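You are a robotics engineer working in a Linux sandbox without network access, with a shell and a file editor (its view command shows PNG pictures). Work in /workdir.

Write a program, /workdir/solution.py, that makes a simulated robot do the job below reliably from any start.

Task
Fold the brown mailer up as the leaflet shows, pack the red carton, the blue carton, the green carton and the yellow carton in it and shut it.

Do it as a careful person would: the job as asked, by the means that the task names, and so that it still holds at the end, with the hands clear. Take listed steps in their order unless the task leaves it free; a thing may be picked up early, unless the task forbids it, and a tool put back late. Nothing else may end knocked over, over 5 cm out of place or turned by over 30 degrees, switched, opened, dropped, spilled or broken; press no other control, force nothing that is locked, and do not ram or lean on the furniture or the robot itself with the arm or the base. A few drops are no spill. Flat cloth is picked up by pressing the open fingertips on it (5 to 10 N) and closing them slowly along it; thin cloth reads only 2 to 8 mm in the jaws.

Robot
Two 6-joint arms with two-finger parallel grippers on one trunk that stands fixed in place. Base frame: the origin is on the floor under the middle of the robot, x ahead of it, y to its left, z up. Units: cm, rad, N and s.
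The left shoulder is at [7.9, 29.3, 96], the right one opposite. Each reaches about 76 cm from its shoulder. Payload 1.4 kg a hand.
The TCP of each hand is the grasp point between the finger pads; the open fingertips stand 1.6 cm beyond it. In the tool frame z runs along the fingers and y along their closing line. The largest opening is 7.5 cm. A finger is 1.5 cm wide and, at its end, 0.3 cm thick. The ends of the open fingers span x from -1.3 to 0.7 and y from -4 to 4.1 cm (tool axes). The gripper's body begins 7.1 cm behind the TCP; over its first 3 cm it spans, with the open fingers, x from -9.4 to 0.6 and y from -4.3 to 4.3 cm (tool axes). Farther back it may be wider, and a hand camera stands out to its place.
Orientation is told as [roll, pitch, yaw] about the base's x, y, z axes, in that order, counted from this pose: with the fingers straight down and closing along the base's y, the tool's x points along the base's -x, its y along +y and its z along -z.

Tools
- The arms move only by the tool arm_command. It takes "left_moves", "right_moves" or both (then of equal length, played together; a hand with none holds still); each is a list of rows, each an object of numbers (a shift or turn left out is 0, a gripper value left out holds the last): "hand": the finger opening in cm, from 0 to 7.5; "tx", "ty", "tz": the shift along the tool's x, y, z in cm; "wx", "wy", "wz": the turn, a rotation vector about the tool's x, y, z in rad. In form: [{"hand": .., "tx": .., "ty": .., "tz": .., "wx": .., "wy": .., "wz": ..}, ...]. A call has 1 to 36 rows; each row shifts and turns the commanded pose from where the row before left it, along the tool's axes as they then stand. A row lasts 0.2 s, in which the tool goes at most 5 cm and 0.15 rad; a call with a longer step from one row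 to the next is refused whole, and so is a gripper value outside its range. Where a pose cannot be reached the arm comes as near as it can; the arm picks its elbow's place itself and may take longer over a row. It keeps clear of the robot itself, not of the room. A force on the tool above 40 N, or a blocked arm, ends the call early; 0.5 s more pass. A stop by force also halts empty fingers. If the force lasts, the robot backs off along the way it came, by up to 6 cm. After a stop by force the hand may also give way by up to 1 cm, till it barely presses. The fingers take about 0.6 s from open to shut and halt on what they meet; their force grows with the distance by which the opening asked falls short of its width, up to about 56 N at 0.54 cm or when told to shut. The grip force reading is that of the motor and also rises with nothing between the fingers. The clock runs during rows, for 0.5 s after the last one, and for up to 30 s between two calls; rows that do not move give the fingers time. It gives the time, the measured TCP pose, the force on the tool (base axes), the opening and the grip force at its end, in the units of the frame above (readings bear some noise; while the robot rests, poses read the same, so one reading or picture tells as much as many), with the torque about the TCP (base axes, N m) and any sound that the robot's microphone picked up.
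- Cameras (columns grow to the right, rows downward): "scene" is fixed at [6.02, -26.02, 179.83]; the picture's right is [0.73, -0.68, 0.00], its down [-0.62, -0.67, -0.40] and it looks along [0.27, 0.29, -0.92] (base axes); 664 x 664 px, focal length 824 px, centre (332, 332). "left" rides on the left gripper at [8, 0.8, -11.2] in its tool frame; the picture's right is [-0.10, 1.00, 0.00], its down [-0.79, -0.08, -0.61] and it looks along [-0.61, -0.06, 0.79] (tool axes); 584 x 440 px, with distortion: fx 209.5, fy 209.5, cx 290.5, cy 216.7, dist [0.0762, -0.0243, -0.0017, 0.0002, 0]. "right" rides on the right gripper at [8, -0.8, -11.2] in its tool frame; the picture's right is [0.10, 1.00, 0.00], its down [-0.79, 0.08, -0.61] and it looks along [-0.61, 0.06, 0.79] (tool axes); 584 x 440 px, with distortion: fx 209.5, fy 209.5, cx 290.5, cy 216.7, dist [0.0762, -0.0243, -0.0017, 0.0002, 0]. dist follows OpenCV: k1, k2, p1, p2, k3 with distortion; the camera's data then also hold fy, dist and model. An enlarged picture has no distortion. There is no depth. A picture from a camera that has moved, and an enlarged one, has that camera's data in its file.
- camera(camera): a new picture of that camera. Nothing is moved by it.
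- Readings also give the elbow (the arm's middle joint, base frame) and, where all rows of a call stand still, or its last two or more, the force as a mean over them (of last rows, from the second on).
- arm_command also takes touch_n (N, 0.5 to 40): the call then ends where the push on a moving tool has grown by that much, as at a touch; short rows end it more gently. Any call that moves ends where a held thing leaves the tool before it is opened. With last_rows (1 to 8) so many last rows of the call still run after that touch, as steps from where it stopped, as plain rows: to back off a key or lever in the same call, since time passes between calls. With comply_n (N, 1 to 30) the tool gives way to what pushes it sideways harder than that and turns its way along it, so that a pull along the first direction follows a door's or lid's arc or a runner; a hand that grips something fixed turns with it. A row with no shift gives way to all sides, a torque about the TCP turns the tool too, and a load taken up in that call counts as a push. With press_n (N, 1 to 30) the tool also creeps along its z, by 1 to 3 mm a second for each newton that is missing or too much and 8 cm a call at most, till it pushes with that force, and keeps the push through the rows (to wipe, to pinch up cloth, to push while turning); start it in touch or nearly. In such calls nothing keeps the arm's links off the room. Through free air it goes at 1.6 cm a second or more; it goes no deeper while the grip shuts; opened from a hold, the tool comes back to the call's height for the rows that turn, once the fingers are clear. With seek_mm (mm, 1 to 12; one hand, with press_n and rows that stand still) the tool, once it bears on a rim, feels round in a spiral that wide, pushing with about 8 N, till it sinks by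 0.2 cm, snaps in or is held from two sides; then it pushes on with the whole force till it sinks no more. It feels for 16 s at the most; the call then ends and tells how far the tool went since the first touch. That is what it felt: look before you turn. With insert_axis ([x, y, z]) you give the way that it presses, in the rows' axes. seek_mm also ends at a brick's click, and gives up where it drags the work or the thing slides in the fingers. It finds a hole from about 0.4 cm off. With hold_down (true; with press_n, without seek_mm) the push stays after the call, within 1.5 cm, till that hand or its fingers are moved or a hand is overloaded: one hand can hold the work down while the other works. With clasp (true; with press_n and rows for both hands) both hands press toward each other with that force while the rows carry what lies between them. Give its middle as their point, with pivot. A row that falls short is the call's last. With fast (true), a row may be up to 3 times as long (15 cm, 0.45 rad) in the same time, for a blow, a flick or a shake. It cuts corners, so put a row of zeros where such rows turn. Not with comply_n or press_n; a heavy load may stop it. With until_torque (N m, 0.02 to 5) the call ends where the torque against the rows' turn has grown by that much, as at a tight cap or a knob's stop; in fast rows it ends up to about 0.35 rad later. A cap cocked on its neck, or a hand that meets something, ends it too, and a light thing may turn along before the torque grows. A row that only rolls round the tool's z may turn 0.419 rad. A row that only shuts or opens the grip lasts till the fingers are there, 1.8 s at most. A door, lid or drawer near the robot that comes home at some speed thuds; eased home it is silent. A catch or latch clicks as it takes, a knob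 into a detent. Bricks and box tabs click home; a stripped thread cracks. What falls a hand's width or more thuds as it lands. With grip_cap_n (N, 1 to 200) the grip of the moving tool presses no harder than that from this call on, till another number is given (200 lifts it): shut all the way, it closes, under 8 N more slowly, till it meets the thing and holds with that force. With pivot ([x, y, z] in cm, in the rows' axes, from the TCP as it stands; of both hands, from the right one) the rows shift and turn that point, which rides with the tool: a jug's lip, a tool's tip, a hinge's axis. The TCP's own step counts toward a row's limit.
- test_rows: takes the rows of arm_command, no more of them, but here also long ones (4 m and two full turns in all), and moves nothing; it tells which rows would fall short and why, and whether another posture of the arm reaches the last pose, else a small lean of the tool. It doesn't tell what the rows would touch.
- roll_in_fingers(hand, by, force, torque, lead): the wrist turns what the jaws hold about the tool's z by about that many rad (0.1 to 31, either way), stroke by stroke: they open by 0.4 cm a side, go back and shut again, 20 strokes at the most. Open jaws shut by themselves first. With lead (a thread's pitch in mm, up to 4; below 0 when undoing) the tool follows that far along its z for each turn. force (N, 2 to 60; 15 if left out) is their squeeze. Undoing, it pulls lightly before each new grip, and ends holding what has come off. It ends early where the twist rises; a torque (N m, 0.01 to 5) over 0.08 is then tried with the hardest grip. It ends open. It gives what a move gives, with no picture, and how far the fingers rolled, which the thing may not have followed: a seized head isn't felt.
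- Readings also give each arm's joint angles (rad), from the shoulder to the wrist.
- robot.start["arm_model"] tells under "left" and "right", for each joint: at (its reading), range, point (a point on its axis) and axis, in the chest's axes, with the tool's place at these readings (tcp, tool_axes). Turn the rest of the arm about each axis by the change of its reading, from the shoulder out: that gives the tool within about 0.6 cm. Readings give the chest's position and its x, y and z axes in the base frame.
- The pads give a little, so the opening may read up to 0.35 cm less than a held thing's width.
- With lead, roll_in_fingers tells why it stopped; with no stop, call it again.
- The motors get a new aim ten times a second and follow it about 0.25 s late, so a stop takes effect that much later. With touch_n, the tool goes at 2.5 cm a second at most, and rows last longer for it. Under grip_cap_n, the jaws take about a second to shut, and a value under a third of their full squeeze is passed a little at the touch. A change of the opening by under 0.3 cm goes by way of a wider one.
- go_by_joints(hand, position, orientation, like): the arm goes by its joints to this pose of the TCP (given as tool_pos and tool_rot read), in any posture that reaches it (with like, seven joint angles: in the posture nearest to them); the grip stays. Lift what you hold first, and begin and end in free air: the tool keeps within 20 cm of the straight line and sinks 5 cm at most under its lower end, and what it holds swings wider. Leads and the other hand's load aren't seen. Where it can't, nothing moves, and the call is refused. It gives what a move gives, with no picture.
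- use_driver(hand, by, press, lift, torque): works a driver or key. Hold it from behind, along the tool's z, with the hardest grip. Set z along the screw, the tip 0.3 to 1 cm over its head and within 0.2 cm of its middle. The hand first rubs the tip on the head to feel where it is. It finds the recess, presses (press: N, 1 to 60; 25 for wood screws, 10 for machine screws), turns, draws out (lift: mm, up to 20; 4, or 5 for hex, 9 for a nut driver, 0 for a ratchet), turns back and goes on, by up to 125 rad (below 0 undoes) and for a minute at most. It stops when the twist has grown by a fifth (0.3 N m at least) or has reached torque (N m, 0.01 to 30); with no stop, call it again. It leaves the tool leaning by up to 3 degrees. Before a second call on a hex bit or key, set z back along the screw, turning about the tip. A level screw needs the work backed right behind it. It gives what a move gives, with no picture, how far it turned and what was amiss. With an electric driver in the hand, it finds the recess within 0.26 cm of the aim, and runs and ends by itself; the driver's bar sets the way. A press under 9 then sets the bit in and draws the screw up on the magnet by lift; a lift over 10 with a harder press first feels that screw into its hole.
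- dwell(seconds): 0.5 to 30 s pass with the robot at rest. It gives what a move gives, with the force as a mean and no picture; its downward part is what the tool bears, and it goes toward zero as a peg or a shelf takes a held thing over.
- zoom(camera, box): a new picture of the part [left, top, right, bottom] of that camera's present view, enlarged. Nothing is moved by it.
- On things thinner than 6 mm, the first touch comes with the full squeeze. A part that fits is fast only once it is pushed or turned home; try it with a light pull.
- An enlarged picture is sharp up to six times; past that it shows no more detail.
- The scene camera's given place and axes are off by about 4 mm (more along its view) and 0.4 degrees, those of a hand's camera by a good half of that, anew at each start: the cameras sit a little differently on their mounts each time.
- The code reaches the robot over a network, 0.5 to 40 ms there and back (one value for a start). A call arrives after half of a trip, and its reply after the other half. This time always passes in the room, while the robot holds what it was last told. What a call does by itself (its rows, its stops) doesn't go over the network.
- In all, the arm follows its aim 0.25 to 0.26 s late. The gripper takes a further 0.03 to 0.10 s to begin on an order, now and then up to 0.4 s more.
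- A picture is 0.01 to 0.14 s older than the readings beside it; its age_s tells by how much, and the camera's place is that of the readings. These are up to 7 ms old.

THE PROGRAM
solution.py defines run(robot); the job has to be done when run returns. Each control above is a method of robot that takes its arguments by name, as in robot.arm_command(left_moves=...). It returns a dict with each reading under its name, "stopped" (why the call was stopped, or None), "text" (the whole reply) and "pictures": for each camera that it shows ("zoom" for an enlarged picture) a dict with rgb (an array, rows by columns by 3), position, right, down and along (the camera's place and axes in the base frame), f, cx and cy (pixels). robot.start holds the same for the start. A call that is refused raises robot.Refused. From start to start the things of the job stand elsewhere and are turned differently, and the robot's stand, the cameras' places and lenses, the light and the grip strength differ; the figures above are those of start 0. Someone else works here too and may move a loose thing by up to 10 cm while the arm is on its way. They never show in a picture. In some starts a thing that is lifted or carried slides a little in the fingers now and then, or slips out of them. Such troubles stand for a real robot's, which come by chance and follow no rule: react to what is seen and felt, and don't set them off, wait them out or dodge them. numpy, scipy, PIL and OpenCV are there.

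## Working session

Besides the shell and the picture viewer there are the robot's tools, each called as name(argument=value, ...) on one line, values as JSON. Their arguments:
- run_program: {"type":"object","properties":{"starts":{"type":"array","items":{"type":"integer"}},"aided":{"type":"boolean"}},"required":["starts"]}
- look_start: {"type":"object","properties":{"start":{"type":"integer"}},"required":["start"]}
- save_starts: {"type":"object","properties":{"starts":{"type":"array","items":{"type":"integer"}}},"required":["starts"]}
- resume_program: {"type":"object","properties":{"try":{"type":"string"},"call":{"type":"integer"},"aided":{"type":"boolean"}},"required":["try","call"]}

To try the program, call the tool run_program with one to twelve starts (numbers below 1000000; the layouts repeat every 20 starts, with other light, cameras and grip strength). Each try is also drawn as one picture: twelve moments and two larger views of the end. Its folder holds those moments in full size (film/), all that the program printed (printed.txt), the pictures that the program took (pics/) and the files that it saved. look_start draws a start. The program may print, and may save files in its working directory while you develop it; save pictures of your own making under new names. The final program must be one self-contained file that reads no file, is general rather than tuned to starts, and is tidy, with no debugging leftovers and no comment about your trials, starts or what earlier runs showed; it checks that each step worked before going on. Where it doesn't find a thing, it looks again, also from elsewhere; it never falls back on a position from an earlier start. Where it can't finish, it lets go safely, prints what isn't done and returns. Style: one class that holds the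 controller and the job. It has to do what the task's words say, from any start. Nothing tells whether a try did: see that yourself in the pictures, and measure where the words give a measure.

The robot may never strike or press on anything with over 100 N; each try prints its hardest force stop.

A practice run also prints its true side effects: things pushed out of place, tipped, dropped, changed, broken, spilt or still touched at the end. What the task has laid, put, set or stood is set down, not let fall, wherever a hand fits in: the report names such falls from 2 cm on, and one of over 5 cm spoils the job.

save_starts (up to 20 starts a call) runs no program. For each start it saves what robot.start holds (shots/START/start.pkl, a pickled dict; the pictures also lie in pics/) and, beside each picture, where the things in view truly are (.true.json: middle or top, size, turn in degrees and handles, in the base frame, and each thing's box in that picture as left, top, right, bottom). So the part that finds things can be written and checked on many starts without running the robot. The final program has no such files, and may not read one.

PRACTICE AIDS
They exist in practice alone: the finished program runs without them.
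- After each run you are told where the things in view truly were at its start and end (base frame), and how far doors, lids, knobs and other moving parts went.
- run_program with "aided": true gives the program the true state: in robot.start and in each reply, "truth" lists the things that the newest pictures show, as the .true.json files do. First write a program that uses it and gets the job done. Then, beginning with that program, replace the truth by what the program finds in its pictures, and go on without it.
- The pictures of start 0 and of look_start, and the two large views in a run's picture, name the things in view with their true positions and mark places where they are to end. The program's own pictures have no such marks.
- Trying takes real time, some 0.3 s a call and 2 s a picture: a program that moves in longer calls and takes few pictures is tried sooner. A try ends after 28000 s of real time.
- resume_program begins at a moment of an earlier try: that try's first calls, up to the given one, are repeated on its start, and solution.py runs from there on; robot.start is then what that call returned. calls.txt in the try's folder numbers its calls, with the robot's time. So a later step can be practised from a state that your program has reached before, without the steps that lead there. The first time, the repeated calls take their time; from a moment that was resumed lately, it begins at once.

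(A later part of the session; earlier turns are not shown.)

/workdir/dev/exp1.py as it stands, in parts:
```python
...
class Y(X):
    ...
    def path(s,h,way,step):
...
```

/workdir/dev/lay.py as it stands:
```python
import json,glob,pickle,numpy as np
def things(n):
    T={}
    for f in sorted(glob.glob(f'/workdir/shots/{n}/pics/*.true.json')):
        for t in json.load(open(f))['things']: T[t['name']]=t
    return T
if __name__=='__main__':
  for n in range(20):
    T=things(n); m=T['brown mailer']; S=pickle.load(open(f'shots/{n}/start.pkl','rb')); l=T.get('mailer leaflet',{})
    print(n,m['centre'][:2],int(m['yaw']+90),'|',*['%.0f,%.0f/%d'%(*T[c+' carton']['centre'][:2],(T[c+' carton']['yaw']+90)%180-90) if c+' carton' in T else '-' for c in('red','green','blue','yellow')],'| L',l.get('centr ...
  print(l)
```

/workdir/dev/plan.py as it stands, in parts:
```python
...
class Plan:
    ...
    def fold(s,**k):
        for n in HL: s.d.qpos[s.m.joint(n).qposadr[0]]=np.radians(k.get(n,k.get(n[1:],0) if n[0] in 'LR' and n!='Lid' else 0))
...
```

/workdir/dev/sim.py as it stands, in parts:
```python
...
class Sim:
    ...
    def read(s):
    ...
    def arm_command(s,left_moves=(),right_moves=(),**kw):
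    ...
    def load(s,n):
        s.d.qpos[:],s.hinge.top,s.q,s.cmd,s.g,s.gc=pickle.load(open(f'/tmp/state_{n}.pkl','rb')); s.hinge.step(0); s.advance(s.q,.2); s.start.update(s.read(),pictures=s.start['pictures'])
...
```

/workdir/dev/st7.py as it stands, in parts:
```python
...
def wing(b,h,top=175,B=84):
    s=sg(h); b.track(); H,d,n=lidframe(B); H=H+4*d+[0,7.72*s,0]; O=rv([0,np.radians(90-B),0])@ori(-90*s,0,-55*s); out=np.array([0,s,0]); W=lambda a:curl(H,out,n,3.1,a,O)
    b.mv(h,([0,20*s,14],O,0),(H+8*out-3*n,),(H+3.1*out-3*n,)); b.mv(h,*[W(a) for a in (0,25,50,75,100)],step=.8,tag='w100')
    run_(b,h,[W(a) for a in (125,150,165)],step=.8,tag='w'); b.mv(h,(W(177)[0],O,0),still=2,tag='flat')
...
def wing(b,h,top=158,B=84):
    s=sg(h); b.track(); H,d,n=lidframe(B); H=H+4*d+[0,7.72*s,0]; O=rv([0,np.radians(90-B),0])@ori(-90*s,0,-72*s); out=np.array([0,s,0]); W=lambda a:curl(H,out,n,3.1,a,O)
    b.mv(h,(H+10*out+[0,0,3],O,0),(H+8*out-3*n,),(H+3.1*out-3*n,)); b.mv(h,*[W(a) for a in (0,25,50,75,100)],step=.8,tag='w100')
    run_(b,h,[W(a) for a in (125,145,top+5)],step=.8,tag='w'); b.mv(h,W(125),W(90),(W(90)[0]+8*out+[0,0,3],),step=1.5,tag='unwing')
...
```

```bash
cd /workdir/runs; for r in 041 042 043 044; do echo == $r; grep -v "^   pic" ${r}_start14/log.txt | sed -E 's/ (L|R)(fe|be|o|i)=[-0-9]+//g; s/ +/ /g' | cut -c1-190 | awk 'NR%2==1' | head -14; done; grep -h -o "in row.\{0,200\}" */log.txt | cut -c1-200| sort | uniq | head -3; cat 044_start14/printed.txt | head
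```

```text
== 041
untuck 348.1 l aim [ 3. 16. 18.] at [ 2.8 16.17 17.76] F [ 4.5 -0.8 0.1] w 4.12 box[34.8 0.2 0.2] 1/0 Rt=77 B~87 Lid=4 B=88 T=50 F=89
flat 359.2 l aim [5.09 4.63 9.65] at [4.91 4.65 9.73] F [-7. 2. 1.2] w 0.61 box[34.9 0.1 0.2] 1/0 Lw=172 Rt=77 B~87 Lid=3 Lt=80
w 368.7 r aim [ 3.97 -6.06 9.65] at [ 3.83 -6.25 9.38] F [ 2.2 -2.5 -1.9] w 2.86 box[34.8 -0.2 0.2] 3/0 Lw=172 Rw=123 Rt=77 B~90 Lt=80
w 370.9 r aim [ 4.83 -4.73 9.65] at [ 4.69 -4.97 9.4 ] F [-2.9 -1.8 2.1] w 1.02 box[34.8 -0.2 0.2] 3/1 Lw=172 Rw=166 B~91 Rt=77 Lt=80
t50 378.4 r aim [ 4.39 -1. 17.89] at [ 2.48 -1.66 17.21] F [5. 2.3 2.4] w 2.89 box[34.8 -0.2 0.2] 3/0 Lw=172 T=72 B~88 Lt=80 B=89 Rw=86
unwing 382.6 l aim [ 5.57 13.41 12.43] at [ 6. 14.42 10.59] F [-2.7 -0.7 0.6] w 3.97 box[35.6 4.3 0.1] -5/0 Lw=103 T=48 Rw=86 Lt=80 B~78 Rt=77
c12 385.6 r aim [ 2.9 -1. 13.98] at [ 2.66 -1.22 13.41] F [4.7 3.4 0.3] w 4.87 box[35.4 4.7 0.1] -4/0 T=47 Lw=103 B~91 Rw=86 Lt=80 Rt=77
c25 387.6 r aim [ 1.22 -1. 12.62] at [ 1.51 -1.02 12.19] F [1.2 2.2 0.3] w 4.87 box[34.4 4.8 0.1] -6/0 T=47 B~102 Lid=1 Lw=103 Rw=86 Lt=80 Rt=77 B=89
c38 389.7 r aim [-0.92 -1. 11.08] at [-2.44 -1.09 11.1 ] F [3.4 1.1 6.3] w 3.78 box[30.3 5. 0.1] -6/0 B~135 T=47 Rw=86 Lw=103 Rt=78 B=91 Lt=80
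c58 392.3 r aim [-2.42 -1. 8.71] at [-1.47 -0.93 9.92] F [-1.7 -5.1 15.2] w 3.95 box[30.3 5. 0.2] -6/0 B~134 Lid=7 T=78 Rw=86 Lw=103 B=91 Rt=78 Lt=80
c71 394.7 r aim [-2.91 -1. 6.95] at [-2.56 -0.99 7.68] F [-1.1 -1.6 11.6] w 3.97 box[30.3 4.8 2.1] -3/22 B~122 Lid=65 T=63 Rw=87 F=89 Rt=78 B=82 Lw=103 Lt=80
d80 397.7 r aim [-4.47 -1. 6.68] at [-2.78 -0.19 7.88] F [ 1.6 -1.8 16.2] w 5.81 box[32.2 5.5 0.2] -3/0 B~120 Lid=27 T=60 Rw=86 Lw=103 Rt=78 B=87 Lt=80 F=89
d92 399.6 r aim [-4.85 -1. 5.56] at [-1.88 -0.56 6.83] F [ 6.3 -0.1 19.2] w 6.3 box[32.2 5.4 1.9] -5/20 B~110 Lid=47 Lw=103 T=60 Rw=87 Lt=80 F=89 Rt=78 B=89
off 403.0 r aim [ 0. -15. 15.] at [-2.92 -0.98 9.18] F [-0.6 0.3 1.4] w 6.0 stopped in row 8 (right hand): the held thing left the tool; the commanded pose is now the measured one box[31.1 5
== 042
top 443.9 r aim [-3. -8.55 5.8 ] at [-3.25 -8.83 5.68] F [-1.3 -1.3 13.3] w 0.01 box[34.5 -1.3 0.1] -2/0 Rw=88 Rt=79 T=95 F=89 B~90 Lid=49 B=91 Lt=80
== 043
top 447.8 r aim [-3. -8.3 5.7] at [-2.92 -8.64 5.64] F [-1.8 -2.8 13.6] w 0.01 ['heard: click'] box[34.4 -1.4 0.1] -2/0 Rw=88 Rt=80 T=95 B~91 Lid=50 F=89 B=91 Lt=80 Lw=103
c70 462.2 r aim [-2.89 -1. 7.26] at [-2.89 -0.96 7.43] F [-0.3 -0.8 2.3] w 3.38 box[35.7 -1.2 0.1] -2/0 T=89 B~78 Lid=70 F=89 Rw=88 Rt=80 Lw=103 B=91 Lt=80
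off 473.9 r aim [ 0. -28. 15.] at [ 0.12 -28.13 15.05] F [-3.6 -0. -1.1] w 5.96 box[35. -1.4 0.1] -3/0 Lt=80 Lw=103 T=74 B~85 Lid=51 Rt=80 Rw=87 F=91
off 484.3 r aim [ 0. -28. 15.] at [ -0.14 -28.11 15.15] F [-2. -0.1 -1.2] w 0.0 box[35.1 -1.2 0.1] -4/0 Lt=80 Lw=103 T=74 B~90 Lid=51 Rt=80 Rw=87 F=91
c70 496.0 r aim [-2.89 -1. 7.26] at [-2.96 -0.98 7.47] F [ 0.6 -1. 2.4] w 3.41 box[36.1 -1.2 0.1] -3/0 T=93 B~81 Lid=69 F=91 Rw=88 Rt=80 Lw=103 Lt=80 B=91
off 507.8 r aim [ 0. -28. 15.] at [ -0.06 -28.09 15.2 ] F [-0.9 0.4 -0.2] w 6.01 box[35.3 -1.5 0.1] -5/0 Lt=80 Lw=103 T=74 B~89 Lid=51 Rt=80 Rw=87 F=91
off 518.4 r aim [ 0. -28. 15.] at [ -0.03 -28.19 15.09] F [ 2.3 -0.5 -0.5] w 0.02 box[35.4 -1.4 0.1] -5/0 Lt=80 Lw=103 T=74 B~90 Lid=51 Rt=80 Rw=87 F=91
c70 529.0 r aim [-2.89 -1. 7.26] at [-2.98 -1.05 7.61] F [-1.3 -1. 2.3] w 3.36 box[36.7 -1.2 0.1] -6/0 T=88 B~78 Lid=69 F=91 Rw=88 Rt=80 Lw=103 B=91 Lt=80
off 540.6 r aim [ 0. -28. 15.] at [ -0.05 -28.12 15.14] F [-1.2 -0.6 0.2] w 5.97 box[35.9 -1.4 0.1] -7/0 Lt=80 Lw=103 T=74 B~85 Lid=51 Rt=80 Rw=87 F=91 B=91
== 044
top 447.8 r aim [-3. -8.3 5.7] at [-2.92 -8.64 5.64] F [-1.8 -2.8 13.6] w 0.01 ['heard: click'] box[34.4 -1.4 0.1] -2/0 Rw=88 Rt=80 T=95 B~91 Lid=50 F=89 B=91 Lt=80 Lw=103
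c58 466.6 r aim [-2.29 -1. 8.86] at [-2.36 -1.09 8.79] F [0.7 1.3 2.9] w 3.22 box[35.5 -1.6 0.1] -2/0 T=97 Lt=80 Lw=103 B~81 Lid=61 F=89 Rw=88 Rt=80
c70 469.7 r aim [-2.79 -1. 7.26] at [-3.28 -1.23 7.08] F [ 1. -0.9 2.4] w 3.2 box[35.6 -1.6 0.1] -2/0 T=89 Lt=80 Lw=103 B~80 Lid=73 F=91 Rw=88 Rt=80
off 481.4 r aim [ 0. -28. 15.] at [ -0.04 -28.19 14.9 ] F [-1.9 -0.1 -1.3] w 6.03 box[34.3 -2.3 0.1] -3/0 Lt=80 Lw=103 B~93 Lid=51 F=91 B=91 T=73 Rw=87 Rt=80
off 492.2 r aim [ 0. -28. 15.] at [ -0.12 -28.46 14.82] F [-1.8 0. -0.1] w 0.01 box[34.1 -2.4 0.1] -3/0 Lt=80 Lw=103 B~93 Lid=51 F=91 B=91 T=72 Rw=87 Rt=80
c70 503.0 r aim [-2.79 -1. 7.26] at [-3.02 -1.12 7.53] F [ 0.7 -0.9 2.3] w 3.21 box[35.4 -2.3 0.1] -3/0 T=87 Lt=80 Lw=103 B~77 Lid=70 F=91 Rw=88 Rt=80 B=91
off 515.0 r aim [ 0. -28. 15.] at [ -0.26 -28.39 14.84] F [-2.6 0.1 -1. ] w 5.96 box[34.3 -2.9 0.1] -4/0 Lt=80 Lw=103 B~89 Lid=51 F=91 T=71 B=91 Rw=87 Rt=80
in row 2 (left hand): the held thing left the tool; the commanded pose is now the measured one  box[36.  -2.5  0.1] 6/0 Lt=67 Rbe=96 Li=40 Lo=90 Lbe=89 Rfe=81 Lfe=89
in row 2 (left hand): the held thing left the tool; the commanded pose is now the measured one  box[36.4 -2.6  0.2] 3/0 Lt=70 Lo=89 Rbe=94 Li=72 Lbe=89 Lfe=89 Rfe=81
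in row 2 (left hand): the held thing left the tool; the commanded pose is now the measured one  box[36.8 -0.5  0.1] -1/0 Lfe=88 Li=88 Lt=53 Lo=87 Rfe=81 F=80 Lbe=88 Rbe=70
```

save_starts(starts=[20,21,22,23,24,25,26,27,28,29,30,31,32,33,34,35,36,37,38,39])

```text
shots/20: start.pkl, pics/000_scene.true.json, pics/000_right.true.json, pics/000_left.true.json
shots/21: start.pkl, pics/000_scene.true.json, pics/000_right.true.json, pics/000_left.true.json
shots/22: start.pkl, pics/000_scene.true.json, pics/000_right.true.json, pics/000_left.true.json
shots/23: start.pkl, pics/000_scene.true.json, pics/000_right.true.json, pics/000_left.true.json
shots/24: start.pkl, pics/000_scene.true.json, pics/000_right.true.json, pics/000_left.true.json
shots/25: start.pkl, pics/000_scene.true.json, pics/000_right.true.json, pics/000_left.true.json
shots/26: start.pkl, pics/000_scene.true.json, pics/000_right.true.json, pics/000_left.true.json
shots/27: start.pkl, pics/000_scene.true.json, pics/000_right.true.json, pics/000_left.true.json
shots/28: start.pkl, pics/000_scene.true.json, pics/000_right.true.json, pics/000_left.true.json
shots/29: start.pkl, pics/000_scene.true.json, pics/000_right.true.json, pics/000_left.true.json
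shots/30: start.pkl, pics/000_scene.true.json, pics/000_right.true.json, pics/000_left.true.json
shots/31: start.pkl, pics/000_scene.true.json, pics/000_right.true.json, pics/000_left.true.json
shots/32: start.pkl, pics/000_scene.true.json, pics/000_right.true.json, pics/000_left.true.json
shots/33: start.pkl, pics/000_scene.true.json, pics/000_right.true.json, pics/000_left.true.json
shots/34: start.pkl, pics/000_scene.true.json, pics/000_right.true.json, pics/000_left.true.json
shots/35: start.pkl, pics/000_scene.true.json, pics/000_right.true.json, pics/000_left.true.json
shots/36: start.pkl, pics/000_scene.true.json, pics/000_right.true.json, pics/000_left.true.json
shots/37: start.pkl, pics/000_scene.true.json, pics/000_right.true.json, pics/000_left.true.json
shots/38: start.pkl, pics/000_scene.true.json, pics/000_right.true.json, pics/000_left.true.json
shots/39: start.pkl, pics/000_scene.true.json, pics/000_right.true.json, pics/000_left.true.json
```

```bash
cd /workdir; python3 -c "
import sys;sys.path.insert(0,'dev')
from lay import *
for n in range(20,40):
    T=things(n);U=things(n-20);S=pickle.load(open(f'shots/{n}/start.pkl','rb'))
    print(n,np.round(np.array(T['brown mailer']['centre'])-U['brown mailer']['centre'],1),T['brown mailer']['yaw']-U['brown mailer']['yaw'],T['brown mailer']['foot_top_z'][0],np.round(S['pictures']['scene']['position']).astype(int),np.round(S['left_tool_pos']).astype(int),np.round(S['right_tool_pos']).astype(int),T.get('mailer leaflet',{}).get('centre'),T.get('mailer leaflet',{}).get('size'))
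"; cat dev/mont.py dev/g.sh dev/h.sh; cat runs/044_start14/printed.txt | tail -5
```

```text
20 [0. 0. 0.] 0.0 74.0 [ 11  21 177] [ 26  47 101] [ 31 -12  95] None None
21 [0. 0. 0.] 0.0 74.0 [  8 -47 209] [36 17 95] [ 35 -50  95] None None
22 [0. 0. 0.] 0.0 74.0 [ 22 -36 174] [31 13 95] [ 32 -53  95] None None
23 [0. 0. 0.] 0.0 74.0 [ 14 -23 176] [ 33  28 102] [ 30 -39  95] None None
24 [0. 0. 0.] 0.0 74.0 [ 21   7 170] [34 20 95] [32 -9 95] None None
25 [0. 0. 0.] 0.0 74.0 [ 18  39 177] [ 22  50 101] [ 29 -41 100] None None
26 [0. 0. 0.] 0.0 74.0 [ 19  25 175] [ 26  47 100] [ 30 -14 101] None None
27 [0. 0. 0.] 0.0 74.0 [  4   3 166] [33  7 95] [ 38 -32  95] None None
28 [0. 0. 0.] 0.0 74.0 [ 13  12 184] [22 50 99] [ 37 -46  95] None None
29 [0. 0. 0.] 0.0 74.0 [-11 -61 193] [ 25  48 102] [ 27 -44  99] None None
30 [0. 0. 0.] 0.0 74.0 [ 12  16 218] [ 23  49 102] [ 28 -43  95] None None
31 [0. 0. 0.] 0.0 74.0 [ 31  -4 174] [36 17 95] [ 36 -17  95] None None
32 [0. 0. 0.] 0.0 74.0 [ 12  -5 177] [33 22 95] [ 29 -42 101] None None
33 [0. 0. 0.] 0.0 74.0 [  0 -31 198] [36 17 95] [27 -5 95] None None
34 [0. 0. 0.] 0.0 74.0 [ 17  20 174] [ 26  46 101] [ 36 -17  95] None None
35 [0. 0. 0.] 0.0 74.0 [ 20 -12 183] [ 23  49 101] [ 28 -43  95] None None
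36 [0. 0. 0.] 0.0 74.0 [ 23  -2 177] [29 41 95] [ 39 -26  95] None None
37 [0. 0. 0.] 0.0 74.0 [  4 -37 201] [32 10 95] [ 35 -18  95] None None
38 [0. 0. 0.] 0.0 74.0 [ 18  33 172] [29 41 99] [ 33 -22 100] None None
39 [0. 0. 0.] 0.0 74.0 [ 22 -23 170] [33  7 95] [ 34 -20  95] None None
import sys
from PIL import Image, ImageDraw
def mont(files,out,cols=3,w=None):
    ims=[Image.open(f).convert('RGB') for f in files]
    w=w or max(i.width for i in ims)
    ims=[i.resize((w,int(i.height*w/i.width)),Image.LANCZOS) for i in ims]
    h=max(i.height for i in ims); rows=(len(ims)+cols-1)//cols
    W=Image.new('RGB',(cols*w,rows*h))
    for k,i in enumerate(ims):
        ImageDraw.Draw(i).text((3,3),'/'.join(files[k].split('/')[-3:]).replace('pics/',''),fill=(255,255,0))
        W.paste(i,((k%cols)*w,(k//cols)*h))
    W.save(out)
if __name__=='__main__':
    mont(sys.argv[4:],sys.argv[1],int(sys.argv[2]),int(sys.argv[3]))
cat $(ls -d runs/* | tail -1)/log.txt | sed 's/aim \[[^]]*\]//; s/w 0.0[0-9]* //; s/  */ /g'
sh dev/g.sh | sed 's/ [LR][fb]e=[0-9]*//g; s/ [LR][oti]=[0-9]*//g'; d=$(ls -d runs/* | tail -1); python3 dev/mont.py dev/m.png ${1:-3} ${2:-330} $(ls $d/pics/*zoom.png | tail -n +2)
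```

```bash
mkdir -p /workdir/src; cd /workdir/src; cat > a_head.py <<'E'
"""Folds a flat mailer into a box, packs four cartons in it and shuts it.

Lengths are in cm, forces in N, and angles in degrees (joint angles in rad).

The box frame has its origin on the table under the middle of the mailer's base:
u points to the lid, v to the left, z up.  Every move is written for the left
hand in that frame and is mirrored in v for the right hand.  A hand's pose is
that of the point between its fingertips.
"""
import re
from collections import namedtuple
from itertools import product
from types import SimpleNamespace

import cv2
import numpy as np
from scipy.ndimage import map_coordinates
from scipy.optimize import least_squares
from scipy.spatial.transform import Rotation

LEFT, RIGHT = SIDES = (1, -1)
NAME = {LEFT: 'left', RIGHT: 'right'}
U, V, Z = np.eye(3)
TABLE = 74.0

# The robot.
DOWN = np.diag([-1.0, 1.0, -1.0])               # tool axes with the fingers straight down
TIP = 1.6                                       # fingertips beyond the TCP
JOINTS = [0, 1, 3, 4, 5, 6]                     # the joints that move
STIFFNESS = np.array([250, 380, 250, 12, 10, 10.0])         # of the servos, N m / rad
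FRICTION = np.array([0.4, 1.0, 0.8, 0.09, 0.08, 0.08])      # of the joints, N m
FLEX = np.radians([0.04, 0.04, 0.04, 0.5, 0.5, 0.5])        # unread bending, rad / N m

# The mailer.
CARD = 0.3                                      # thickness
HALF_U, HALF_V = 5.15, 8.83                     # half the base
WALL, LID, EAR = 5.5, 9.9, 4.72                 # lengths from hinge to far end
EAR_V, WING_V = 8.5, 7.72                       # hinges of the ears and of the lid's wings
BACK_HINGE = np.array([HALF_U, 0, CARD / 2])
END = {'back': 1, 'front': -1}

# The cartons.
COLOURS = ('red', 'blue', 'green', 'yellow')
CARTON = np.array([6.2, 3.2, 2.0])

# A waypoint of a hand: tip, axes, opening and the force it is to exert.  None keeps the last.
Way = namedtuple('Way', 'p R grip force', defaults=(None,) * 4)


def vec(*values):
    return np.array(values, float)


def unit(vector):
    return vector / (np.linalg.norm(vector, axis=-1, keepdims=True) + 1e-12)


def cos(angle):
    return np.cos(np.radians(angle))


def sin(angle):
    return np.sin(np.radians(angle))


def rotation(vector):
    """The matrix of a rotation vector in rad."""
    return cv2.Rodrigues(np.array(vector, float))[0]


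def rotation_vector(matrix):
    return Rotation.from_matrix(matrix).as_rotvec()


def turn(x=0.0, y=0.0, z=0.0):
    """The matrix of a rotation vector in degrees."""
    return rotation(np.radians([x, y, z]))


def frame(pose):
    """Origin and axes of something that lies on the table at (x, y, yaw)."""
    return vec(pose[0], pose[1], TABLE), turn(z=pose[2])


def stance(yaw=0.0, ahead=0.0, inward=0.0):
    """Tool axes: turned by yaw, then the fingers leant to point ahead and inward."""
    return turn(y=-ahead) @ turn(x=-inward) @ turn(z=yaw) @ DOWN


def arc(centre, start, toward, radius, angle):
    """The point at `angle` on a circle that begins along `start` and bends `toward`."""
    return centre + radius * (cos(angle) * start + sin(angle) * toward)


def swung(way, pivot, matrix):
    """A waypoint turned about a pivot."""
    return way._replace(p=pivot + matrix @ (way.p - pivot), R=matrix @ way.R)


def pads(first, second, pointing, force=None):
    """The waypoint that puts one fingertip on each of two points."""
    y = unit(second - first)
    z = unit(pointing - y * (pointing @ y))
    return Way((first + second) / 2, np.column_stack([np.cross(y, z), y, z]),
               min(np.linalg.norm(second - first), 7.5), force)


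def forward(arm, q):
    """Tip, tool axes, joint points and joint axes of an arm's nominal model."""
    R, shift, points, axes = np.eye(3), np.zeros(3), [], []
    for point, axis, angle in zip(arm.points, arm.axes, q - arm.home_q):
        step = rotation(axis * angle)
        points.append(R @ point + shift)
        axes.append(R @ axis)
        shift, R = shift + R @ (point - step @ point), R @ step
    return R @ arm.home_p + shift, R @ arm.home_R, np.array(points), np.array(axes)


def inverse(arm, p, R, q, margin=1.0):
    """Joint angles that put the tip at p and the axes as near R as the limits allow.

    Also gives by how many degrees the axes are missed.
    """
    low = arm.limits[:, 0] + margin * vec(0.05, 0.05, 0.3, 0.1, 0.1, 0.1)
    high = arm.limits[:, 1] - margin * vec(0.05, 0.05, 0.05, 0.1, 0.1, 0.1)
    q = np.clip(q, low, high)
    for _ in range(60):
        tip, tool, points, axes = forward(arm, q)
        error = np.r_[p - tip, 2 * rotation_vector(R @ tool.T)]
        jacobian = np.r_[np.cross(axes, tip - points).T, 2 * axes.T]
        for _ in range(3):
            step = np.linalg.solve(jacobian.T @ jacobian + 0.02 * np.eye(6), jacobian.T @ error)
            stuck = ((q <= low) & (step < 0)) | ((q >= high) & (step > 0))
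            if not stuck.any():
                break
            jacobian[:, stuck] = 0
        size = np.abs(step).max()
        q = np.clip(q + step * 0.3 / max(size, 0.3), low, high)
        if size < 5e-4:
            break
    return q, np.degrees(np.linalg.norm(error) / 2)


def joint_error(arm, q, fit):
    """True minus read joint angles: offsets, and bending under the arm's own weight."""
    tip, R, points, axes = forward(arm, q)
    masses = vec(0, 1.47, 0.98, 0.47, 0.4, 0.7)
    centres = np.array([points[0], points[1:3].mean(0), points[2:4].mean(0), points[4], points[5],
                        tip + R @ vec(-4.4, 0, -10.6)])
    levers = np.array([masses[j:] @ (centres[j:] - points[j]) for j in range(6)])
    torque = (np.cross(levers, -0.0981 * Z) * axes).sum(1)
    return np.radians(fit[:6]) + (FLEX + np.radians(fit[6:12])) * torque


def stand_error(fit):
    """Rotation and shift from an arm's nominal base frame to the true one."""
    R, middle = turn(*fit[15:18]), vec(35, 0, TABLE)
    return R, middle - R @ middle + fit[12:15]


def true_pose(arm, q, fit):
    """Where tip and tool axes really are when the joints read q."""
    p, R = forward(arm, q + joint_error(arm, q, fit))[:2]
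    tilt, shift = stand_error(fit)
    return tilt @ p + shift, tilt @ R


E
cat > b_ctrl.py <<'E'
class MailerJob:
    """The controller of the two arms and the job they do.

    A step that meets trouble raises InterruptedError and is tried again; one that
    cannot be done raises RuntimeError, which ends the job.
    """

    def __init__(self, robot):
        self.robot = robot
        self.reading = robot.start
        self.arm = {s: self.make_arm(s) for s in SIDES}
        for s in SIDES:
            self.accept_pose(s)
        self.scene = camera_of(robot.start['pictures']['scene'])
        self.box = np.zeros(3)                  # x, y and yaw of the mailer
        self.work = np.zeros(3)                 # where it is folded and packed
        self.fold = dict.fromkeys(HINGES, 0.0)  # its hinges' angles
        self.latched = set()                    # sides whose tab has clicked home
        self.cartons = {}                       # colour: where that carton was last seen
        self.table = None                       # corners of the area known to be table
        self.clicks = 0

    # ------------------------------------------------------------------ controller

    def make_arm(self, s):
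        """An arm's model and state.  `fit` holds its calibration."""
        model = self.reading['arm_model'][NAME[s]]
        chest = np.array(self.reading['chest position'])
        tool = Rotation.from_matrix(np.transpose(model['tool_axes'])).as_matrix()
        lens = camera_of(self.reading['pictures'][NAME[s]])
        p, R = self.read_pose(s)
        return SimpleNamespace(
            home_q=np.array(model['at'])[JOINTS], limits=np.array(model['range'])[JOINTS],
            points=np.array(model['point'])[JOINTS] + chest, axes=unit(np.array(model['axis'])[JOINTS]),
            home_p=chest + model['tcp'] + TIP * tool[:, 2], home_R=tool, fit=np.zeros(24),
            lens=lens._replace(p=R.T @ (lens.p - p), R=R.T @ lens.R),
            aim=Way(grip=min(self.width(s), 7.5), force=np.zeros(3)), holds=None, way_out=[])

    def read_pose(self, s):
        R = Rotation.from_euler('xyz', self.reading[NAME[s] + '_tool_rot']).as_matrix() @ DOWN
        return self.reading[NAME[s] + '_tool_pos'] + TIP * R[:, 2], R

    def read_joints(self, s):
        guess = np.array(self.reading[NAME[s] + '_joint angles'])[JOINTS]
        return inverse(self.arm[s], *self.read_pose(s), guess, margin=-1)[0]

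    def width(self, s):
        return self.reading[NAME[s] + '_gripper_width']

    def load(self, s, q, force):
        """The joint torques with which a fingertip exerts a force."""
        tip, _, points, axes = forward(self.arm[s], q)
        return np.cross(axes, tip - points) @ force / 100

    def hand_pose(self, s):
        """Where a hand really is, in the base frame."""
        arm, q = self.arm[s], self.read_joints(s)
        return true_pose(arm, q - FLEX * self.load(s, q, arm.aim.force), arm.fit)

    def accept_pose(self, s):
        """Takes the pose that a hand has as the one it was sent to."""
        arm = self.arm[s]
        arm.aim = Way(*self.hand_pose(s), arm.aim.grip, np.zeros(3))
        arm.q, arm.sent, arm.lead = self.read_joints(s), self.read_pose(s), np.zeros(6)

    def to_base(self, s, way):
        """A waypoint in a hand's mirrored box frame, given in the base frame."""
        origin, axes = frame(self.box)
        mirror = vec(1, s, 1)
        p, R, force = (None if part is None else axes * mirror @ part for part in (way.p, way.R, way.force))
        return Way(None if p is None else origin + p, None if R is None else R * mirror, way.grip, force)

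    def to_box(self, s, p, R=DOWN):
        """A pose in the base frame, given as a waypoint in a hand's mirrored box frame."""
        origin, axes = frame(self.box)
        mirror = vec(1, s, 1)
        return Way((p - origin) @ axes * mirror, (axes * mirror).T @ R * mirror)

    def tip(self, s):
        return self.to_box(s, *self.hand_pose(s)).p

    def aim(self, s):
        return self.to_box(s, *self.arm[s].aim[:2])

    def solve(self, s, p, R, q):
        """True joint angles for a pose in the base frame, and the degrees by which it is missed."""
        tilt, shift = stand_error(self.arm[s].fit)
        return inverse(self.arm[s], tilt.T @ (p - shift), tilt.T @ R, q)

    def strain(self, s, way):
        """By how many degrees a hand's axes must give way for it to reach a waypoint."""
        return self.solve(s, *self.to_base(s, way)[:2], vec(0.3, 0.5, 1.6, 0.8, 1.57, 0))[1]

    def plan(self, s, ways, step):
        """Commanded tip, axes and opening, row by row, that take a hand through waypoints."""
        arm, commands = self.arm[s], []
        for way in ways:
            old = arm.aim
            new = arm.aim = Way(*(a if b is None else b for a, b in zip(old, self.to_base(s, way))))
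            swing = rotation_vector(new.R @ old.R.T)
            count = int(np.ceil(max(1, np.linalg.norm(new.p - old.p) / step,
                                    np.linalg.norm(swing) / (0.125 * min(1, step)),
                                    np.linalg.norm(new.force - old.force) / 4)))
            for part in np.arange(1, count + 1) / count:
                q = self.solve(s, old.p + part * (new.p - old.p), rotation(part * swing) @ old.R, arm.q)[0]
                arm.lead = np.clip(arm.lead + 3 * (q - arm.q), -FRICTION / STIFFNESS, FRICTION / STIFFNESS)
                arm.q = q
                push = self.load(s, q, old.force + part * (new.force - old.force)) * (1 / STIFFNESS + FLEX)
                order = q - joint_error(arm, q, arm.fit) + arm.lead + push
                order = np.clip(order, arm.limits[:, 0] + 0.02, arm.limits[:, 1] - 0.02)
                commands.append(Way(*forward(arm, order)[:2], old.grip + part * (new.grip - old.grip)))
        return commands

    def rows(self, s, commands):
        """The rows of arm_command for a list of commands, each with its place in that list."""
        arm, rows = self.arm[s], []
        for index, (p, R, grip, _) in enumerate(commands):
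            old_p, old_R = arm.sent
            shift = p - TIP * R[:, 2] - (old_p - TIP * old_R[:, 2])
            swing = rotation_vector(old_R.T @ R)
            count = int(np.ceil(max(1, np.linalg.norm(shift) / 4.95, np.linalg.norm(swing) / 0.148)))
            for k in range(count):
                values = np.r_[shift @ old_R @ rotation(swing * k / count), swing] / count
                row = dict(zip(('tx', 'ty', 'tz', 'wx', 'wy', 'wz'), values.tolist()))
                rows.append((index, dict(row, hand=float(np.clip(grip, 0, 7.5)))))
            arm.sent = p, R
        return rows

    def move(self, ways, step=4.0, wait=0.0, carrying=False, **options):
        """Takes each hand in `ways` through its waypoints at `step` cm a row, then waits."""
        commands = {s: self.plan(s, ways[s], step) for s in ways}
        count = max(map(len, commands.values())) + round(wait / 0.2)
        commands = {s: (found + found[-1:] * count)[:count] for s, found in commands.items()}
        done = stops = 0
        while done < count:
            rows = {s: self.rows(s, found[done:]) for s, found in commands.items()}
            trouble, row = self.play({s: [row for _, row in found] for s, found in rows.items()}, options)
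            if not trouble:
                return
            stops += 1
            if 'left the tool' not in trouble or carrying or stops > 8:
                for s in ways:
                    self.accept_pose(s)
                raise InterruptedError(trouble)
            for s in ways:
                self.arm[s].sent = self.read_pose(s)
            done += min(found[min(row, len(found) - 1)][0] for found in rows.values())

    def play(self, rows, options):
        """Sends rows to the robot.  Gives why it stopped, if it did, and in which row."""
        count = max(map(len, rows.values()))
        for first in range(0, count, 36):
            last = min(first + 36, count)
            moves = {NAME[s] + '_moves': (found + [{'tx': 0.0}] * count)[first:last] for s, found in rows.items()}
            self.reading = self.robot.arm_command(**moves, **options)
            text = self.reading['text']
            self.clicks += text.count('click')
            short = re.search(r'out of reach.*', text)
            trouble = self.reading['stopped'] or (short and short.group())
            if trouble:
                row = re.search(r'row (\d+)', trouble)
                return trouble, (first + int(row.group(1)) if row else last) - 1
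        return None, count

    def go(self, s, *ways, **options):
        self.move({s: ways}, **options)

    def settle(self, s, way, **options):
        """Goes to a waypoint in free air; gives the force that makes up for what it is missed by."""
        trim = np.zeros(3)
        for _ in range(3):
            self.go(s, way._replace(force=trim), **options)
            miss = (way.p - self.tip(s)) * vec(1, 1, 0)
            if np.linalg.norm(miss) < 0.12:
                break
            trim = np.clip(trim + 1.8 * miss, -1.5, 1.5)
        return trim

    def approach(self, s, *ways):
        """Goes through free air to the work, and notes the way to come back by."""
        self.arm[s].way_out = [Way(way.p, way.R) for way in reversed(ways)]
        self.go(s, *ways)

    def withdraw(self, s):
        """Lets go of whatever a hand holds or presses, and takes it back to where it watches from."""
        arm = self.arm[s]
        if arm.aim.force.any():
            self.go(s, Way(force=0 * Z))
        if arm.holds in ('front', 'lid', 'ear'):
            self.go(s, Way(grip=4.0), wait=0.4)
        ways, arm.holds, arm.way_out = arm.way_out, None, []
        watch = Way(vec(0, 24, 14), stance(inward=30), 7.5)
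        if ways:
            self.go(s, ways[0], step=1.5)
        if ways or np.linalg.norm(self.aim(s).p - watch.p) > 3:
            self.go(s, *ways[1:], watch)

E
```

```text
(no output)
```

```bash
cd /workdir/src; python3 - <<'E'
import re
s=open('b_ctrl.py').read()
s=s.replace("""            for part in np.arange(1, count + 1) / count:
                q = self.solve""","""            notches = int(abs(new.grip - old.grip) / 0.32)      # the jaws make no smaller steps
            if not notches:
                arm.aim = new._replace(grip=old.grip)
            for part in np.arange(1, count + 1) / count:
                grip = old.grip + (new.grip - old.grip) * np.ceil(part * notches) / max(notches, 1)
                q = self.solve""")
s=s.replace("commands.append(Way(*forward(arm, order)[:2], old.grip + part * (new.grip - old.grip)))","commands.append(Way(*forward(arm, order)[:2], round(float(np.clip(grip, 0, 7.5)), 2)))")
s=s.replace("""            old_p, old_R = arm.sent
""","""            old_p, old_R, old_grip, _ = arm.sent
""")
s=s.replace("""                rows.append((index, dict(row, hand=float(np.clip(grip, 0, 7.5)))))
            arm.sent = p, R""","""                rows.append((index, row if grip == old_grip else dict(row, hand=grip)))
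            arm.sent = Way(p, R, grip)""")
s=s.replace("self.read_joints(s), self.read_pose(s), np.zeros(6)","self.read_joints(s), Way(*self.read_pose(s)), np.zeros(6)")
s=s.replace("self.arm[s].sent = self.read_pose(s)","self.arm[s].sent = Way(*self.read_pose(s))")
open('b_ctrl.py','w').write(s)
E
cat > d_fold.py <<'E'
    # ------------------------------------------------------------------ holding the mailer

    def press_down(self, s, u, v):
        """Holds the mailer by pressing a flat part of it on the table."""
        if self.arm[s].holds == (u, v):
            return
        self.withdraw(s)
        R, p = stance(inward=8), vec(u, v, CARD)
        self.approach(s, Way(p + 11 * Z + 2 * V, R, 0), Way(p + 1.5 * Z, R))
        self.go(s, Way(p), Way(force=-23 * Z), step=0.5)
        self.arm[s].holds = (u, v)

    def pinch(self, s, part):
        """Shuts the fingers and checks that card is between them."""
        self.arm[s].holds = part
        self.go(s, Way(grip=0), wait=0.6)
        if not 0.12 < self.width(s) < 0.8:
            raise InterruptedError(f'the fingers missed the {part}')

    def carry(self, s, pose):
        """Slides the pinched mailer to a pose."""
        way = self.aim(s)
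        self.box = np.array(pose)
        self.go(s, way, step=0.8, carrying=True)

    def hold_front(self, s):
        """Holds the mailer in its place by its upright front wall."""
        if self.arm[s].holds == 'front' and self.width(s) > 0.12:
            return
        self.free_hands()
        R, hinge = stance(-90, inward=42), vec(-HALF_U, 2.5, CARD / 2)
        p = arc(hinge, -U, Z, 3.5, self.fold['front'])
        self.approach(s, Way(vec(-6, 14, 12), stance(-70, inward=35), 4), Way(p + 4 * Z, R))
        self.go(s, Way(p), step=1.5)
        self.pinch(s, 'front')
        self.carry(s, self.work)
        self.go(s, Way(force=-12 * Z))
        self.look()

    def lid_grip(self, angle, out=0.0):
        """The pinch on the side of the lid, or `out` cm short of it, with the back wall at an angle."""
        R = stance(-90, inward=70)
        way = Way(vec(HALF_U, 6.2, 8) - out * R[:, 2], R)
        way = swung(way, BACK_HINGE + WALL * Z, turn(y=-self.fold['lid']))
        return swung(way, BACK_HINGE, turn(y=90 - angle))

    def hold_lid(self, s):
        """Pinches the upright lid between its hinge and its wing."""
        if self.arm[s].holds == 'lid' and self.width(s) > 0.12:
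            return
        self.free_hands()
        angle = self.fold['back']
        self.approach(s, self.lid_grip(angle, 11)._replace(grip=5))
        self.go(s, self.lid_grip(angle), step=2)
        self.pinch(s, 'lid')

    def free_hands(self):
        """Takes both hands off the mailer, and looks how it lies then."""
        busy = any(self.arm[s].way_out for s in SIDES)
        for s in sorted(SIDES, key=lambda s: self.arm[s].holds is not None):
            self.withdraw(s)
        if busy:
            self.look()

    # ------------------------------------------------------------------ back and front walls

    def pry_ear(self, s, push):
        """Lifts a back ear off the table by the friction of a fingertip pushed against its edge."""
        def at(radius, angle):
            return arc(vec(7.3, EAR_V + 0.25, 0), V, Z, radius, angle)
        self.approach(s, Way(at(EAR + 0.8, 0) + 6 * Z, stance(), 0))
        self.go(s, Way(at(EAR + 0.7, 0) + Z), step=2)
        self.go(s, Way(at(EAR + 0.5, 0)), Way(force=-4.5 * Z), step=0.4)
        self.move({s: [Way(at(EAR, 0), force=vec(0, -min(push, 8), -4.5))],
                   -s: [Way(force=vec(0, -0.35 * push, -24))]}, step=0.4, wait=0.4)
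        self.go(s, *[Way(at(EAR, a), force=-np.interp(a, [27, 42], [push, 3.2]) * V)
                     for a in (7, 15, 22, 28, 35, 42)], step=0.35, wait=1)
        self.move({s: [Way(at(EAR + 1, 0) + 3.7 * Z, force=0 * Z)], -s: [Way(force=-23 * Z)]}, step=1)

    def lift_back(self, s, attempt):
        """Starts the back wall's crease by its ear, and draws the blank to the work place by it."""
        ear = ('back ear', s)
        self.press_down(-s, 6.5, 5)
        if self.fold[ear] < 13:
            self.pry_ear(s, 10.5 + min(attempt, 4) / 2 if self.fold[ear] < 5 else 5)
            self.withdraw(s)
            self.look(ear)
            if self.fold[ear] < 13:
                raise InterruptedError('the ear slipped off the finger')

        def lower_finger(p, R, grip):
            return Way(p - R[:, 1] * grip / 2, R, grip)
        flat, R = stance(inward=30), stance(ahead=-15, inward=30)
        p = arc(vec(7, EAR_V, CARD / 2), V, Z, 1.5, 60)
        R = stance(ahead=-15 + self.strain(s, Way(p, R)), inward=30)
        self.approach(s, lower_finger(vec(7, 14.8, 5), flat, 4))
        self.go(s, lower_finger(vec(7, 13.8, 0.6), flat, 4), step=1.5)
        self.go(s, lower_finger(vec(7, 12, 0.6), flat, 4), *[lower_finger(p, R, g) for g in (4, 3, 2, 1, 0)], step=0.8)
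        self.pinch(s, 'ear')
        self.withdraw(-s)

        def raised(angle, out=0):
            return swung(Way(p - out * R[:, 2], R), BACK_HINGE, turn(y=-angle))
        self.go(s, *map(raised, np.linspace(10, 68, 6)), step=0.6, wait=4, carrying=True)
        self.go(s, *map(raised, (57, 46, 36)), step=0.8, carrying=True)
        self.arm[s].way_out = [raised(36, 7)]
        self.carry(s, self.work)
        self.fold.update({'back': 35, ear: 30})

    def crease(self, s, wall, touch, angle):
        """Presses a wall down to an angle and keeps it there while the crease sets."""
        way, force = touch(4.7, angle, 1), 18
        for _ in range(5):
            self.go(s, way._replace(force=force * turn(y=-15 * END[wall]) @ way.force), step=1, wait=1.2)
            force = np.clip(force + 20 * (self.tip(s) - way.p)[2], 5, 32)

    def fold_back(self, s, angle):
        """Folds the back wall far over, so that it springs back to upright."""
        def touch(radius, angle, force=0.0, v=-3.5, inward=4, ahead=0):
            normal = arc(0, Z, -U, 1, angle)
            p = arc(BACK_HINGE + v * V, U, Z, radius, angle) + 0.6 * U - CARD / 2 * normal
            return Way(p, stance(0, ahead, inward), 0, force * normal)
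        self.press_down(-s, 0, 16)
        self.look()
        start = self.fold['back'] + 0.7 * self.fold['lid'] - 14
        self.approach(s, touch(17, start, 0, 17, 45))
        self.go(s, touch(17, start, 0, 5.5, 45), step=3)
        self.go(s, *[touch(17, a, 0, 5.5, 45) for a in np.linspace(start, 86, 4)[1:]], step=1.5)
        self.arm[s].way_out = [Way(vec(11, 5, 11), stance(inward=25)), Way(vec(10, 19, 13))]
        self.go(s, touch(16, 88, 0, 2, 25, -4), touch(11, 90, 0, -3.5, 15, -4), touch(9, 94, 1, ahead=-4), step=1.5)
        self.go(s, touch(8, 100, 2.5), touch(8, 110, 3), touch(7.5, 120, 3), touch(6, 130, 3), touch(4.9, 138, 8), step=1)
        self.crease(s, 'back', touch, angle)
        self.go(s, touch(5, 140), touch(6.5, 122), touch(8.3, 102), touch(9.5, 82, 0, 0, 10), step=1.2)
        self.fold.update({'back': 86, ('back ear', LEFT): -25, ('back ear', RIGHT): -25})

    def lift_front(self, s):
        """Starts the front wall's crease: the other hand tips the blank back, so that it can be pinched."""
        def grip(slope, angle, out=0, height=0):
            hinge = arc(BACK_HINGE + 3.5 * V + height * Z, -U, Z, 2 * HALF_U, slope)
            return Way(arc(hinge, -U, Z, 3.2 + out, angle), stance(-90, 90 - max(angle, 48), 20))
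        self.hold_lid(-s)
        self.carry(-s, self.work)
        back = self.fold['back']
        self.go(-s, *[self.lid_grip(back - tilt) for tilt in (10, 20, 30, 40)], step=1, carrying=True)
        self.arm[-s].way_out = [self.lid_grip(back - 40, 11)]
        self.approach(s, Way(vec(-9, 15, 14), stance(-60, 25, 25), 6), grip(35, 35, 6))
        self.go(s, grip(35, 35), step=1.2)
        self.pinch(s, 'front')
        self.withdraw(-s)
        self.go(s, grip(35, 48), grip(22, 60), grip(10, 75), grip(4, 90), grip(2, 102), step=0.8, wait=3, carrying=True)
        self.go(s, grip(1, 85), grip(0, 70), grip(0, 60), step=0.9, carrying=True)
        self.arm[s].way_out = [grip(0, 62, 5), Way(vec(-8, 15, 13), stance(-60, 15, 25))]
        self.fold['front'] = 52

    def fold_front(self, s, angle):
        """Folds the front wall far over, so that it springs back to upright."""
        def touch(radius, angle, force=0.0):
            normal = arc(0, Z, U, 1, angle)
            p = arc(vec(-HALF_U, -3.5, CARD / 2), -U, Z, radius, angle) - 0.25 * U - CARD / 2 * normal + 0.2 * Z
            return Way(p, stance(-90, np.interp(angle, [55, 100], [27, 10]), 20), 0, force * normal)
        self.press_down(-s, 0, 16)
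        self.look()
        start = touch(4.8, self.fold['front'] - 16)
        self.approach(s, Way(vec(-8, 14, 13), stance(-60, 15, 25), 0), Way(start.p + vec(-1.5, 2, 6), start.R))
        self.go(s, start, step=2)
        self.go(s, *[touch(4.8, a, np.interp(a, [60, 135], [1, 5]))
                     for a in np.linspace(self.fold['front'], 135, 5)], step=0.9)
        self.crease(s, 'front', touch, angle)
        self.go(s, *[touch(4.8, a) for a in (135, 110, 85, 65)], step=1.2)
        self.fold.update({'front': 86, ('front ear', LEFT): -25, ('front ear', RIGHT): -25})

    # ------------------------------------------------------------------ ears and side walls

    def fold_ear(self, s, wall, angle):
        """Pushes an ear round its hinge with the shut fingers."""
        end, ear = END[wall], (wall + ' ear', s)
        up = arc(0, end * U, Z, 1, self.fold[wall])
        inside = np.cross(up, end * V)
        hinge = vec(end * HALF_U, EAR_V, CARD / 2) + 2.4 * up

        def touch(a):
            p = arc(hinge, V, inside, 3.4, a) - arc(0, inside, -V, 0.5, a)
            if wall == 'front':
                return Way(p, stance(-90, inward=35), 0)
            return Way(p, turn(z=np.interp(a, [-30, 20, 120], [-8, 10, 55])) @ stance(inward=47), 0)

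        def push(a):
            return touch(a)._replace(force=arc(0, inside, -V, 1.3, a))
        self.hold_front(-s)
        first = min(self.fold[ear], 60)
        start = touch(max(first - 25, -65))
        self.approach(s, Way(start.p + vec(0, 5, 6), start.R, 0))
        self.go(s, Way(start.p + vec(end, 2.5, 1.5)), start, step=2)
        self.go(s, *map(push, np.linspace(first, angle, 8)), step=1, wait=3)
        self.go(s, touch(110)._replace(force=0 * Z), touch(80), touch(50), step=1.5)
        self.arm[s].way_out = [Way(touch(50).p + vec(0, 4, 5), touch(50).R)]
        self.fold[ear] = 75

    def roll_wall(self, s):
        """Raises a side flap and rolls its end over the ears and down into the box."""
        u, ahead = -2.3, 18
        foot, knee = vec(u, HALF_V, CARD / 2), vec(u, HALF_V, WALL + CARD / 2)

        def touch(hinge, radius, angle, inward, force):
            normal = arc(0, Z, -V, 1, angle)
            return Way(arc(hinge, V, Z, radius, angle) - 0.35 * normal,
                       stance(0, ahead * min(angle / 60, 1), inward), 0, force * normal)
        self.hold_front(-s)
        held = self.aim(-s)
        self.approach(s, Way(vec(u, 24, 6), stance(inward=45), 0))
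        if self.fold['outer', s] < 12:
            self.go(-s, Way(force=0 * Z), swung(Way(held.p + 1.5 * Z, held.R), HALF_V * V, turn(x=-3)), step=1)
        self.go(s, Way(vec(u, 22, 0.5)), Way(vec(u, 18.5, 0.5)), step=1.5)
        self.go(-s, held, Way(force=-12 * Z), step=1)
        self.look()
        self.go(s, *[touch(foot, 9.5, a, lean, 1.4) for a, lean in ((20, 45), (40, 45), (60, 40), (78, 30), (95, 25))], step=1)
        self.arm[s].way_out = [Way(vec(u - 2, 9, 12), stance(0, ahead)), Way(vec(-4, 18, 14))]
        self.go(s, touch(knee, 4.2, 120, 30, 2.3), step=0.7)
        # One fingertip goes on round with the flap's end, while the other backs the outer wall.
        pointing = stance(0, ahead)[:, 2]
        for a, v, z in ((145, 9.3, 5), (170, 9.2, 4), (195, 9.2, 3.2), (210, 9.1, 2.8), (225, 9.1, 2.5),
                        (240, 9.1, 2.3), (255, 9.1, 2.1)):
            inner = touch(knee, 4.2, a, 0, 2.5) if a < 180 else touch(knee - 0.63 * V, 3.6, a, 0, 2.5)
            self.go(s, pads(inner.p, vec(u, v, z), pointing, inner.force * Z), step=0.7)
        self.fold.update({('outer', s): 90, ('top', s): 80, ('inner', s): 100,
                          ('front ear', s): 90, ('back ear', s): 90})
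        self.go(s, Way(vec(u, 8.5, 1.6), stance(0, ahead), 0, 0 * Z), step=0.3, wait=0.6, grip_cap_n=12)
        clicks = self.clicks
        for force in (12, 20, 28):
            if self.clicks == clicks:
                self.go(s, Way(force=-force * Z), wait=0.6)
        self.go(s, Way(force=0 * Z), Way(grip=3), wait=0.4, grip_cap_n=200)

    def press_tab(self, s):
        """Presses on the top of a rolled side wall, to drive its tab into the slot."""
        R, p = stance(inward=30), vec(-3, 8.3, 5.75)
        self.approach(s, Way(p + vec(0, 2, 5), R, 0))
        trim = self.settle(s, Way(p + 0.7 * Z), step=1.5)
        self.go(s, Way(p), Way(force=trim + vec(0, -1, -10)), step=0.4, wait=0.6)

    def fold_side(self, s):
        clicks = self.clicks
        if self.fold['top', s] + self.fold['inner', s] < 165:
            self.roll_wall(s)
        else:
            self.press_tab(s)
        if self.clicks > clicks:
            self.latched.add(s)

E
cat > f_lid.py <<'E'
    # ------------------------------------------------------------------ the lid

    def lid_frame(self, angle):
        """The lid's hinge, the way along the lid from it, and the lid's inward normal."""
        slope = self.fold['back'] + angle
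        return arc(BACK_HINGE, U, Z, WALL, self.fold['back']), arc(0, U, Z, 1, slope), arc(0, Z, -U, 1, slope)

    def curl(self, s, hinge, out, inside, R, radius, force, start, angle):
        """Folds a flap of the lid: one fingertip goes round with it, the other stays behind the lid."""
        def touch(a, push=0.0):
            tip = arc(0, out, inside, radius, a) - arc(0, inside, -out, CARD / 2 + 0.35 * max(cos(a), 0), a)
            grip = max(tip @ inside + np.interp(a, [90, 130], [0.7, 0.2]), 0)
            along = cos(a) * np.interp(a, [110, 140], [1, 0.3]) * inside - sin(a) * out
            return Way(hinge + tip - grip / 2 * inside, R, grip, push * along)
        self.go(s, Way(hinge + radius * out - 2.5 * inside, R, 0), step=2.5)
        self.go(s, *[touch(a, force * (a >= start)) for a in np.linspace(0, angle, 7)], step=0.8, wait=4)
        self.go(s, *[touch(a) for a in np.linspace(angle, 45, 5)[1:]], step=1.5)
        self.arm[s].way_out.insert(0, Way(touch(45).p + 4 * out, R))

    def fold_tuck(self, s, angle):
        self.hold_lid(-s)
        self.go(-s, Way(force=-8 * Z))
        self.look()
        hinge, along, inside = self.lid_frame(self.fold['lid'])
        hinge = hinge + LID * along + 2 * V
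        R = stance(-90, 90 - self.fold['back'] - self.fold['lid'], 25)
        self.approach(s, Way(vec(5, 18, 21), R, 0), Way(hinge + 7 * along - 2.5 * inside + 4 * V, R))
        self.curl(s, hinge, along, inside, R, 3.6, 4.2, self.fold['tuck'], angle)
        self.fold['tuck'] = 56

    def fold_wing(self, s, angle):
        if self.arm[-s].holds != 'lid':
            self.hold_front(-s)
        hinge, along, inside = self.lid_frame(self.fold['lid'])
        hinge = hinge + 4 * along + WING_V * V
        R = stance(-90, 90 - self.fold['back'] - self.fold['lid'], 72)
        self.approach(s, Way(hinge + 9 * V - 2.5 * inside + Z, R, 0))
        self.curl(s, hinge, V, inside, R, 3.1, 2.5, self.fold['wing', s], angle)
        self.fold['wing', s] = 82

    def shut_lid(self, s, bend):
        """Brings the lid down between two fingertips, one of which bends the tuck in behind the front wall."""
        pointing = stance(-90, inward=25)[:, 2]

        def on_lid(angle, radius, gap=0.0):
            hinge, along, inside = self.lid_frame(angle)
            return hinge + radius * along - (CARD / 2 + gap) * inside

        def on_tuck(angle, tuck):
            hinge, along, inside = self.lid_frame(angle)
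            return arc(hinge + LID * along, along, inside, 3.3, tuck) - arc(0, inside, -along, CARD / 2, tuck)

        def both(angle, tuck, radius, gap=0.0):
            return pads(on_tuck(angle, tuck), on_lid(angle, radius, gap), pointing)

        def lid_only(angle, radius, grip, slope):
            p = on_lid(angle, radius)
            return pads(arc(p, -U, -Z, grip, slope), p, pointing)
        self.free_hands()
        lid, tuck = self.fold['lid'], self.fold['tuck']
        radii = ([0, 30, 50], [7.6, 5.2, 4.6])
        start = both(lid, tuck - 10, np.interp(lid, *radii), 1.2)
        self.approach(s, Way(vec(3, 16, 22), start.R, start.grip), Way(start.p + 5 * Z, start.R))
        self.go(s, start, step=1.5)
        self.go(s, *[both(lid, a, np.interp(lid, *radii), 0.4) for a in np.linspace(tuck, 100, 3)], step=0.7)
        self.go(s, *[both(a, np.interp(a, [20, 50], [100, bend]), np.interp(a, *radii))
                     for a in np.linspace(lid + 3, 70, 8)], step=0.7)
        self.go(s, lid_only(74, 5, 6.3, 8), lid_only(82, 6, 6.3, 3), lid_only(90, 6.5, 3, 0), step=0.7)
        self.go(s, Way(force=-5 * Z), wait=7)
        self.arm[s].way_out = [Way(vec(-3, 0, 8)), Way(vec(-3, 2, 16)), Way(vec(0, 16, 18))]
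        self.fold.update({'lid': 90, 'tuck': 90, ('wing', LEFT): 90, ('wing', RIGHT): 90})

E
```

```text
(no output)
```

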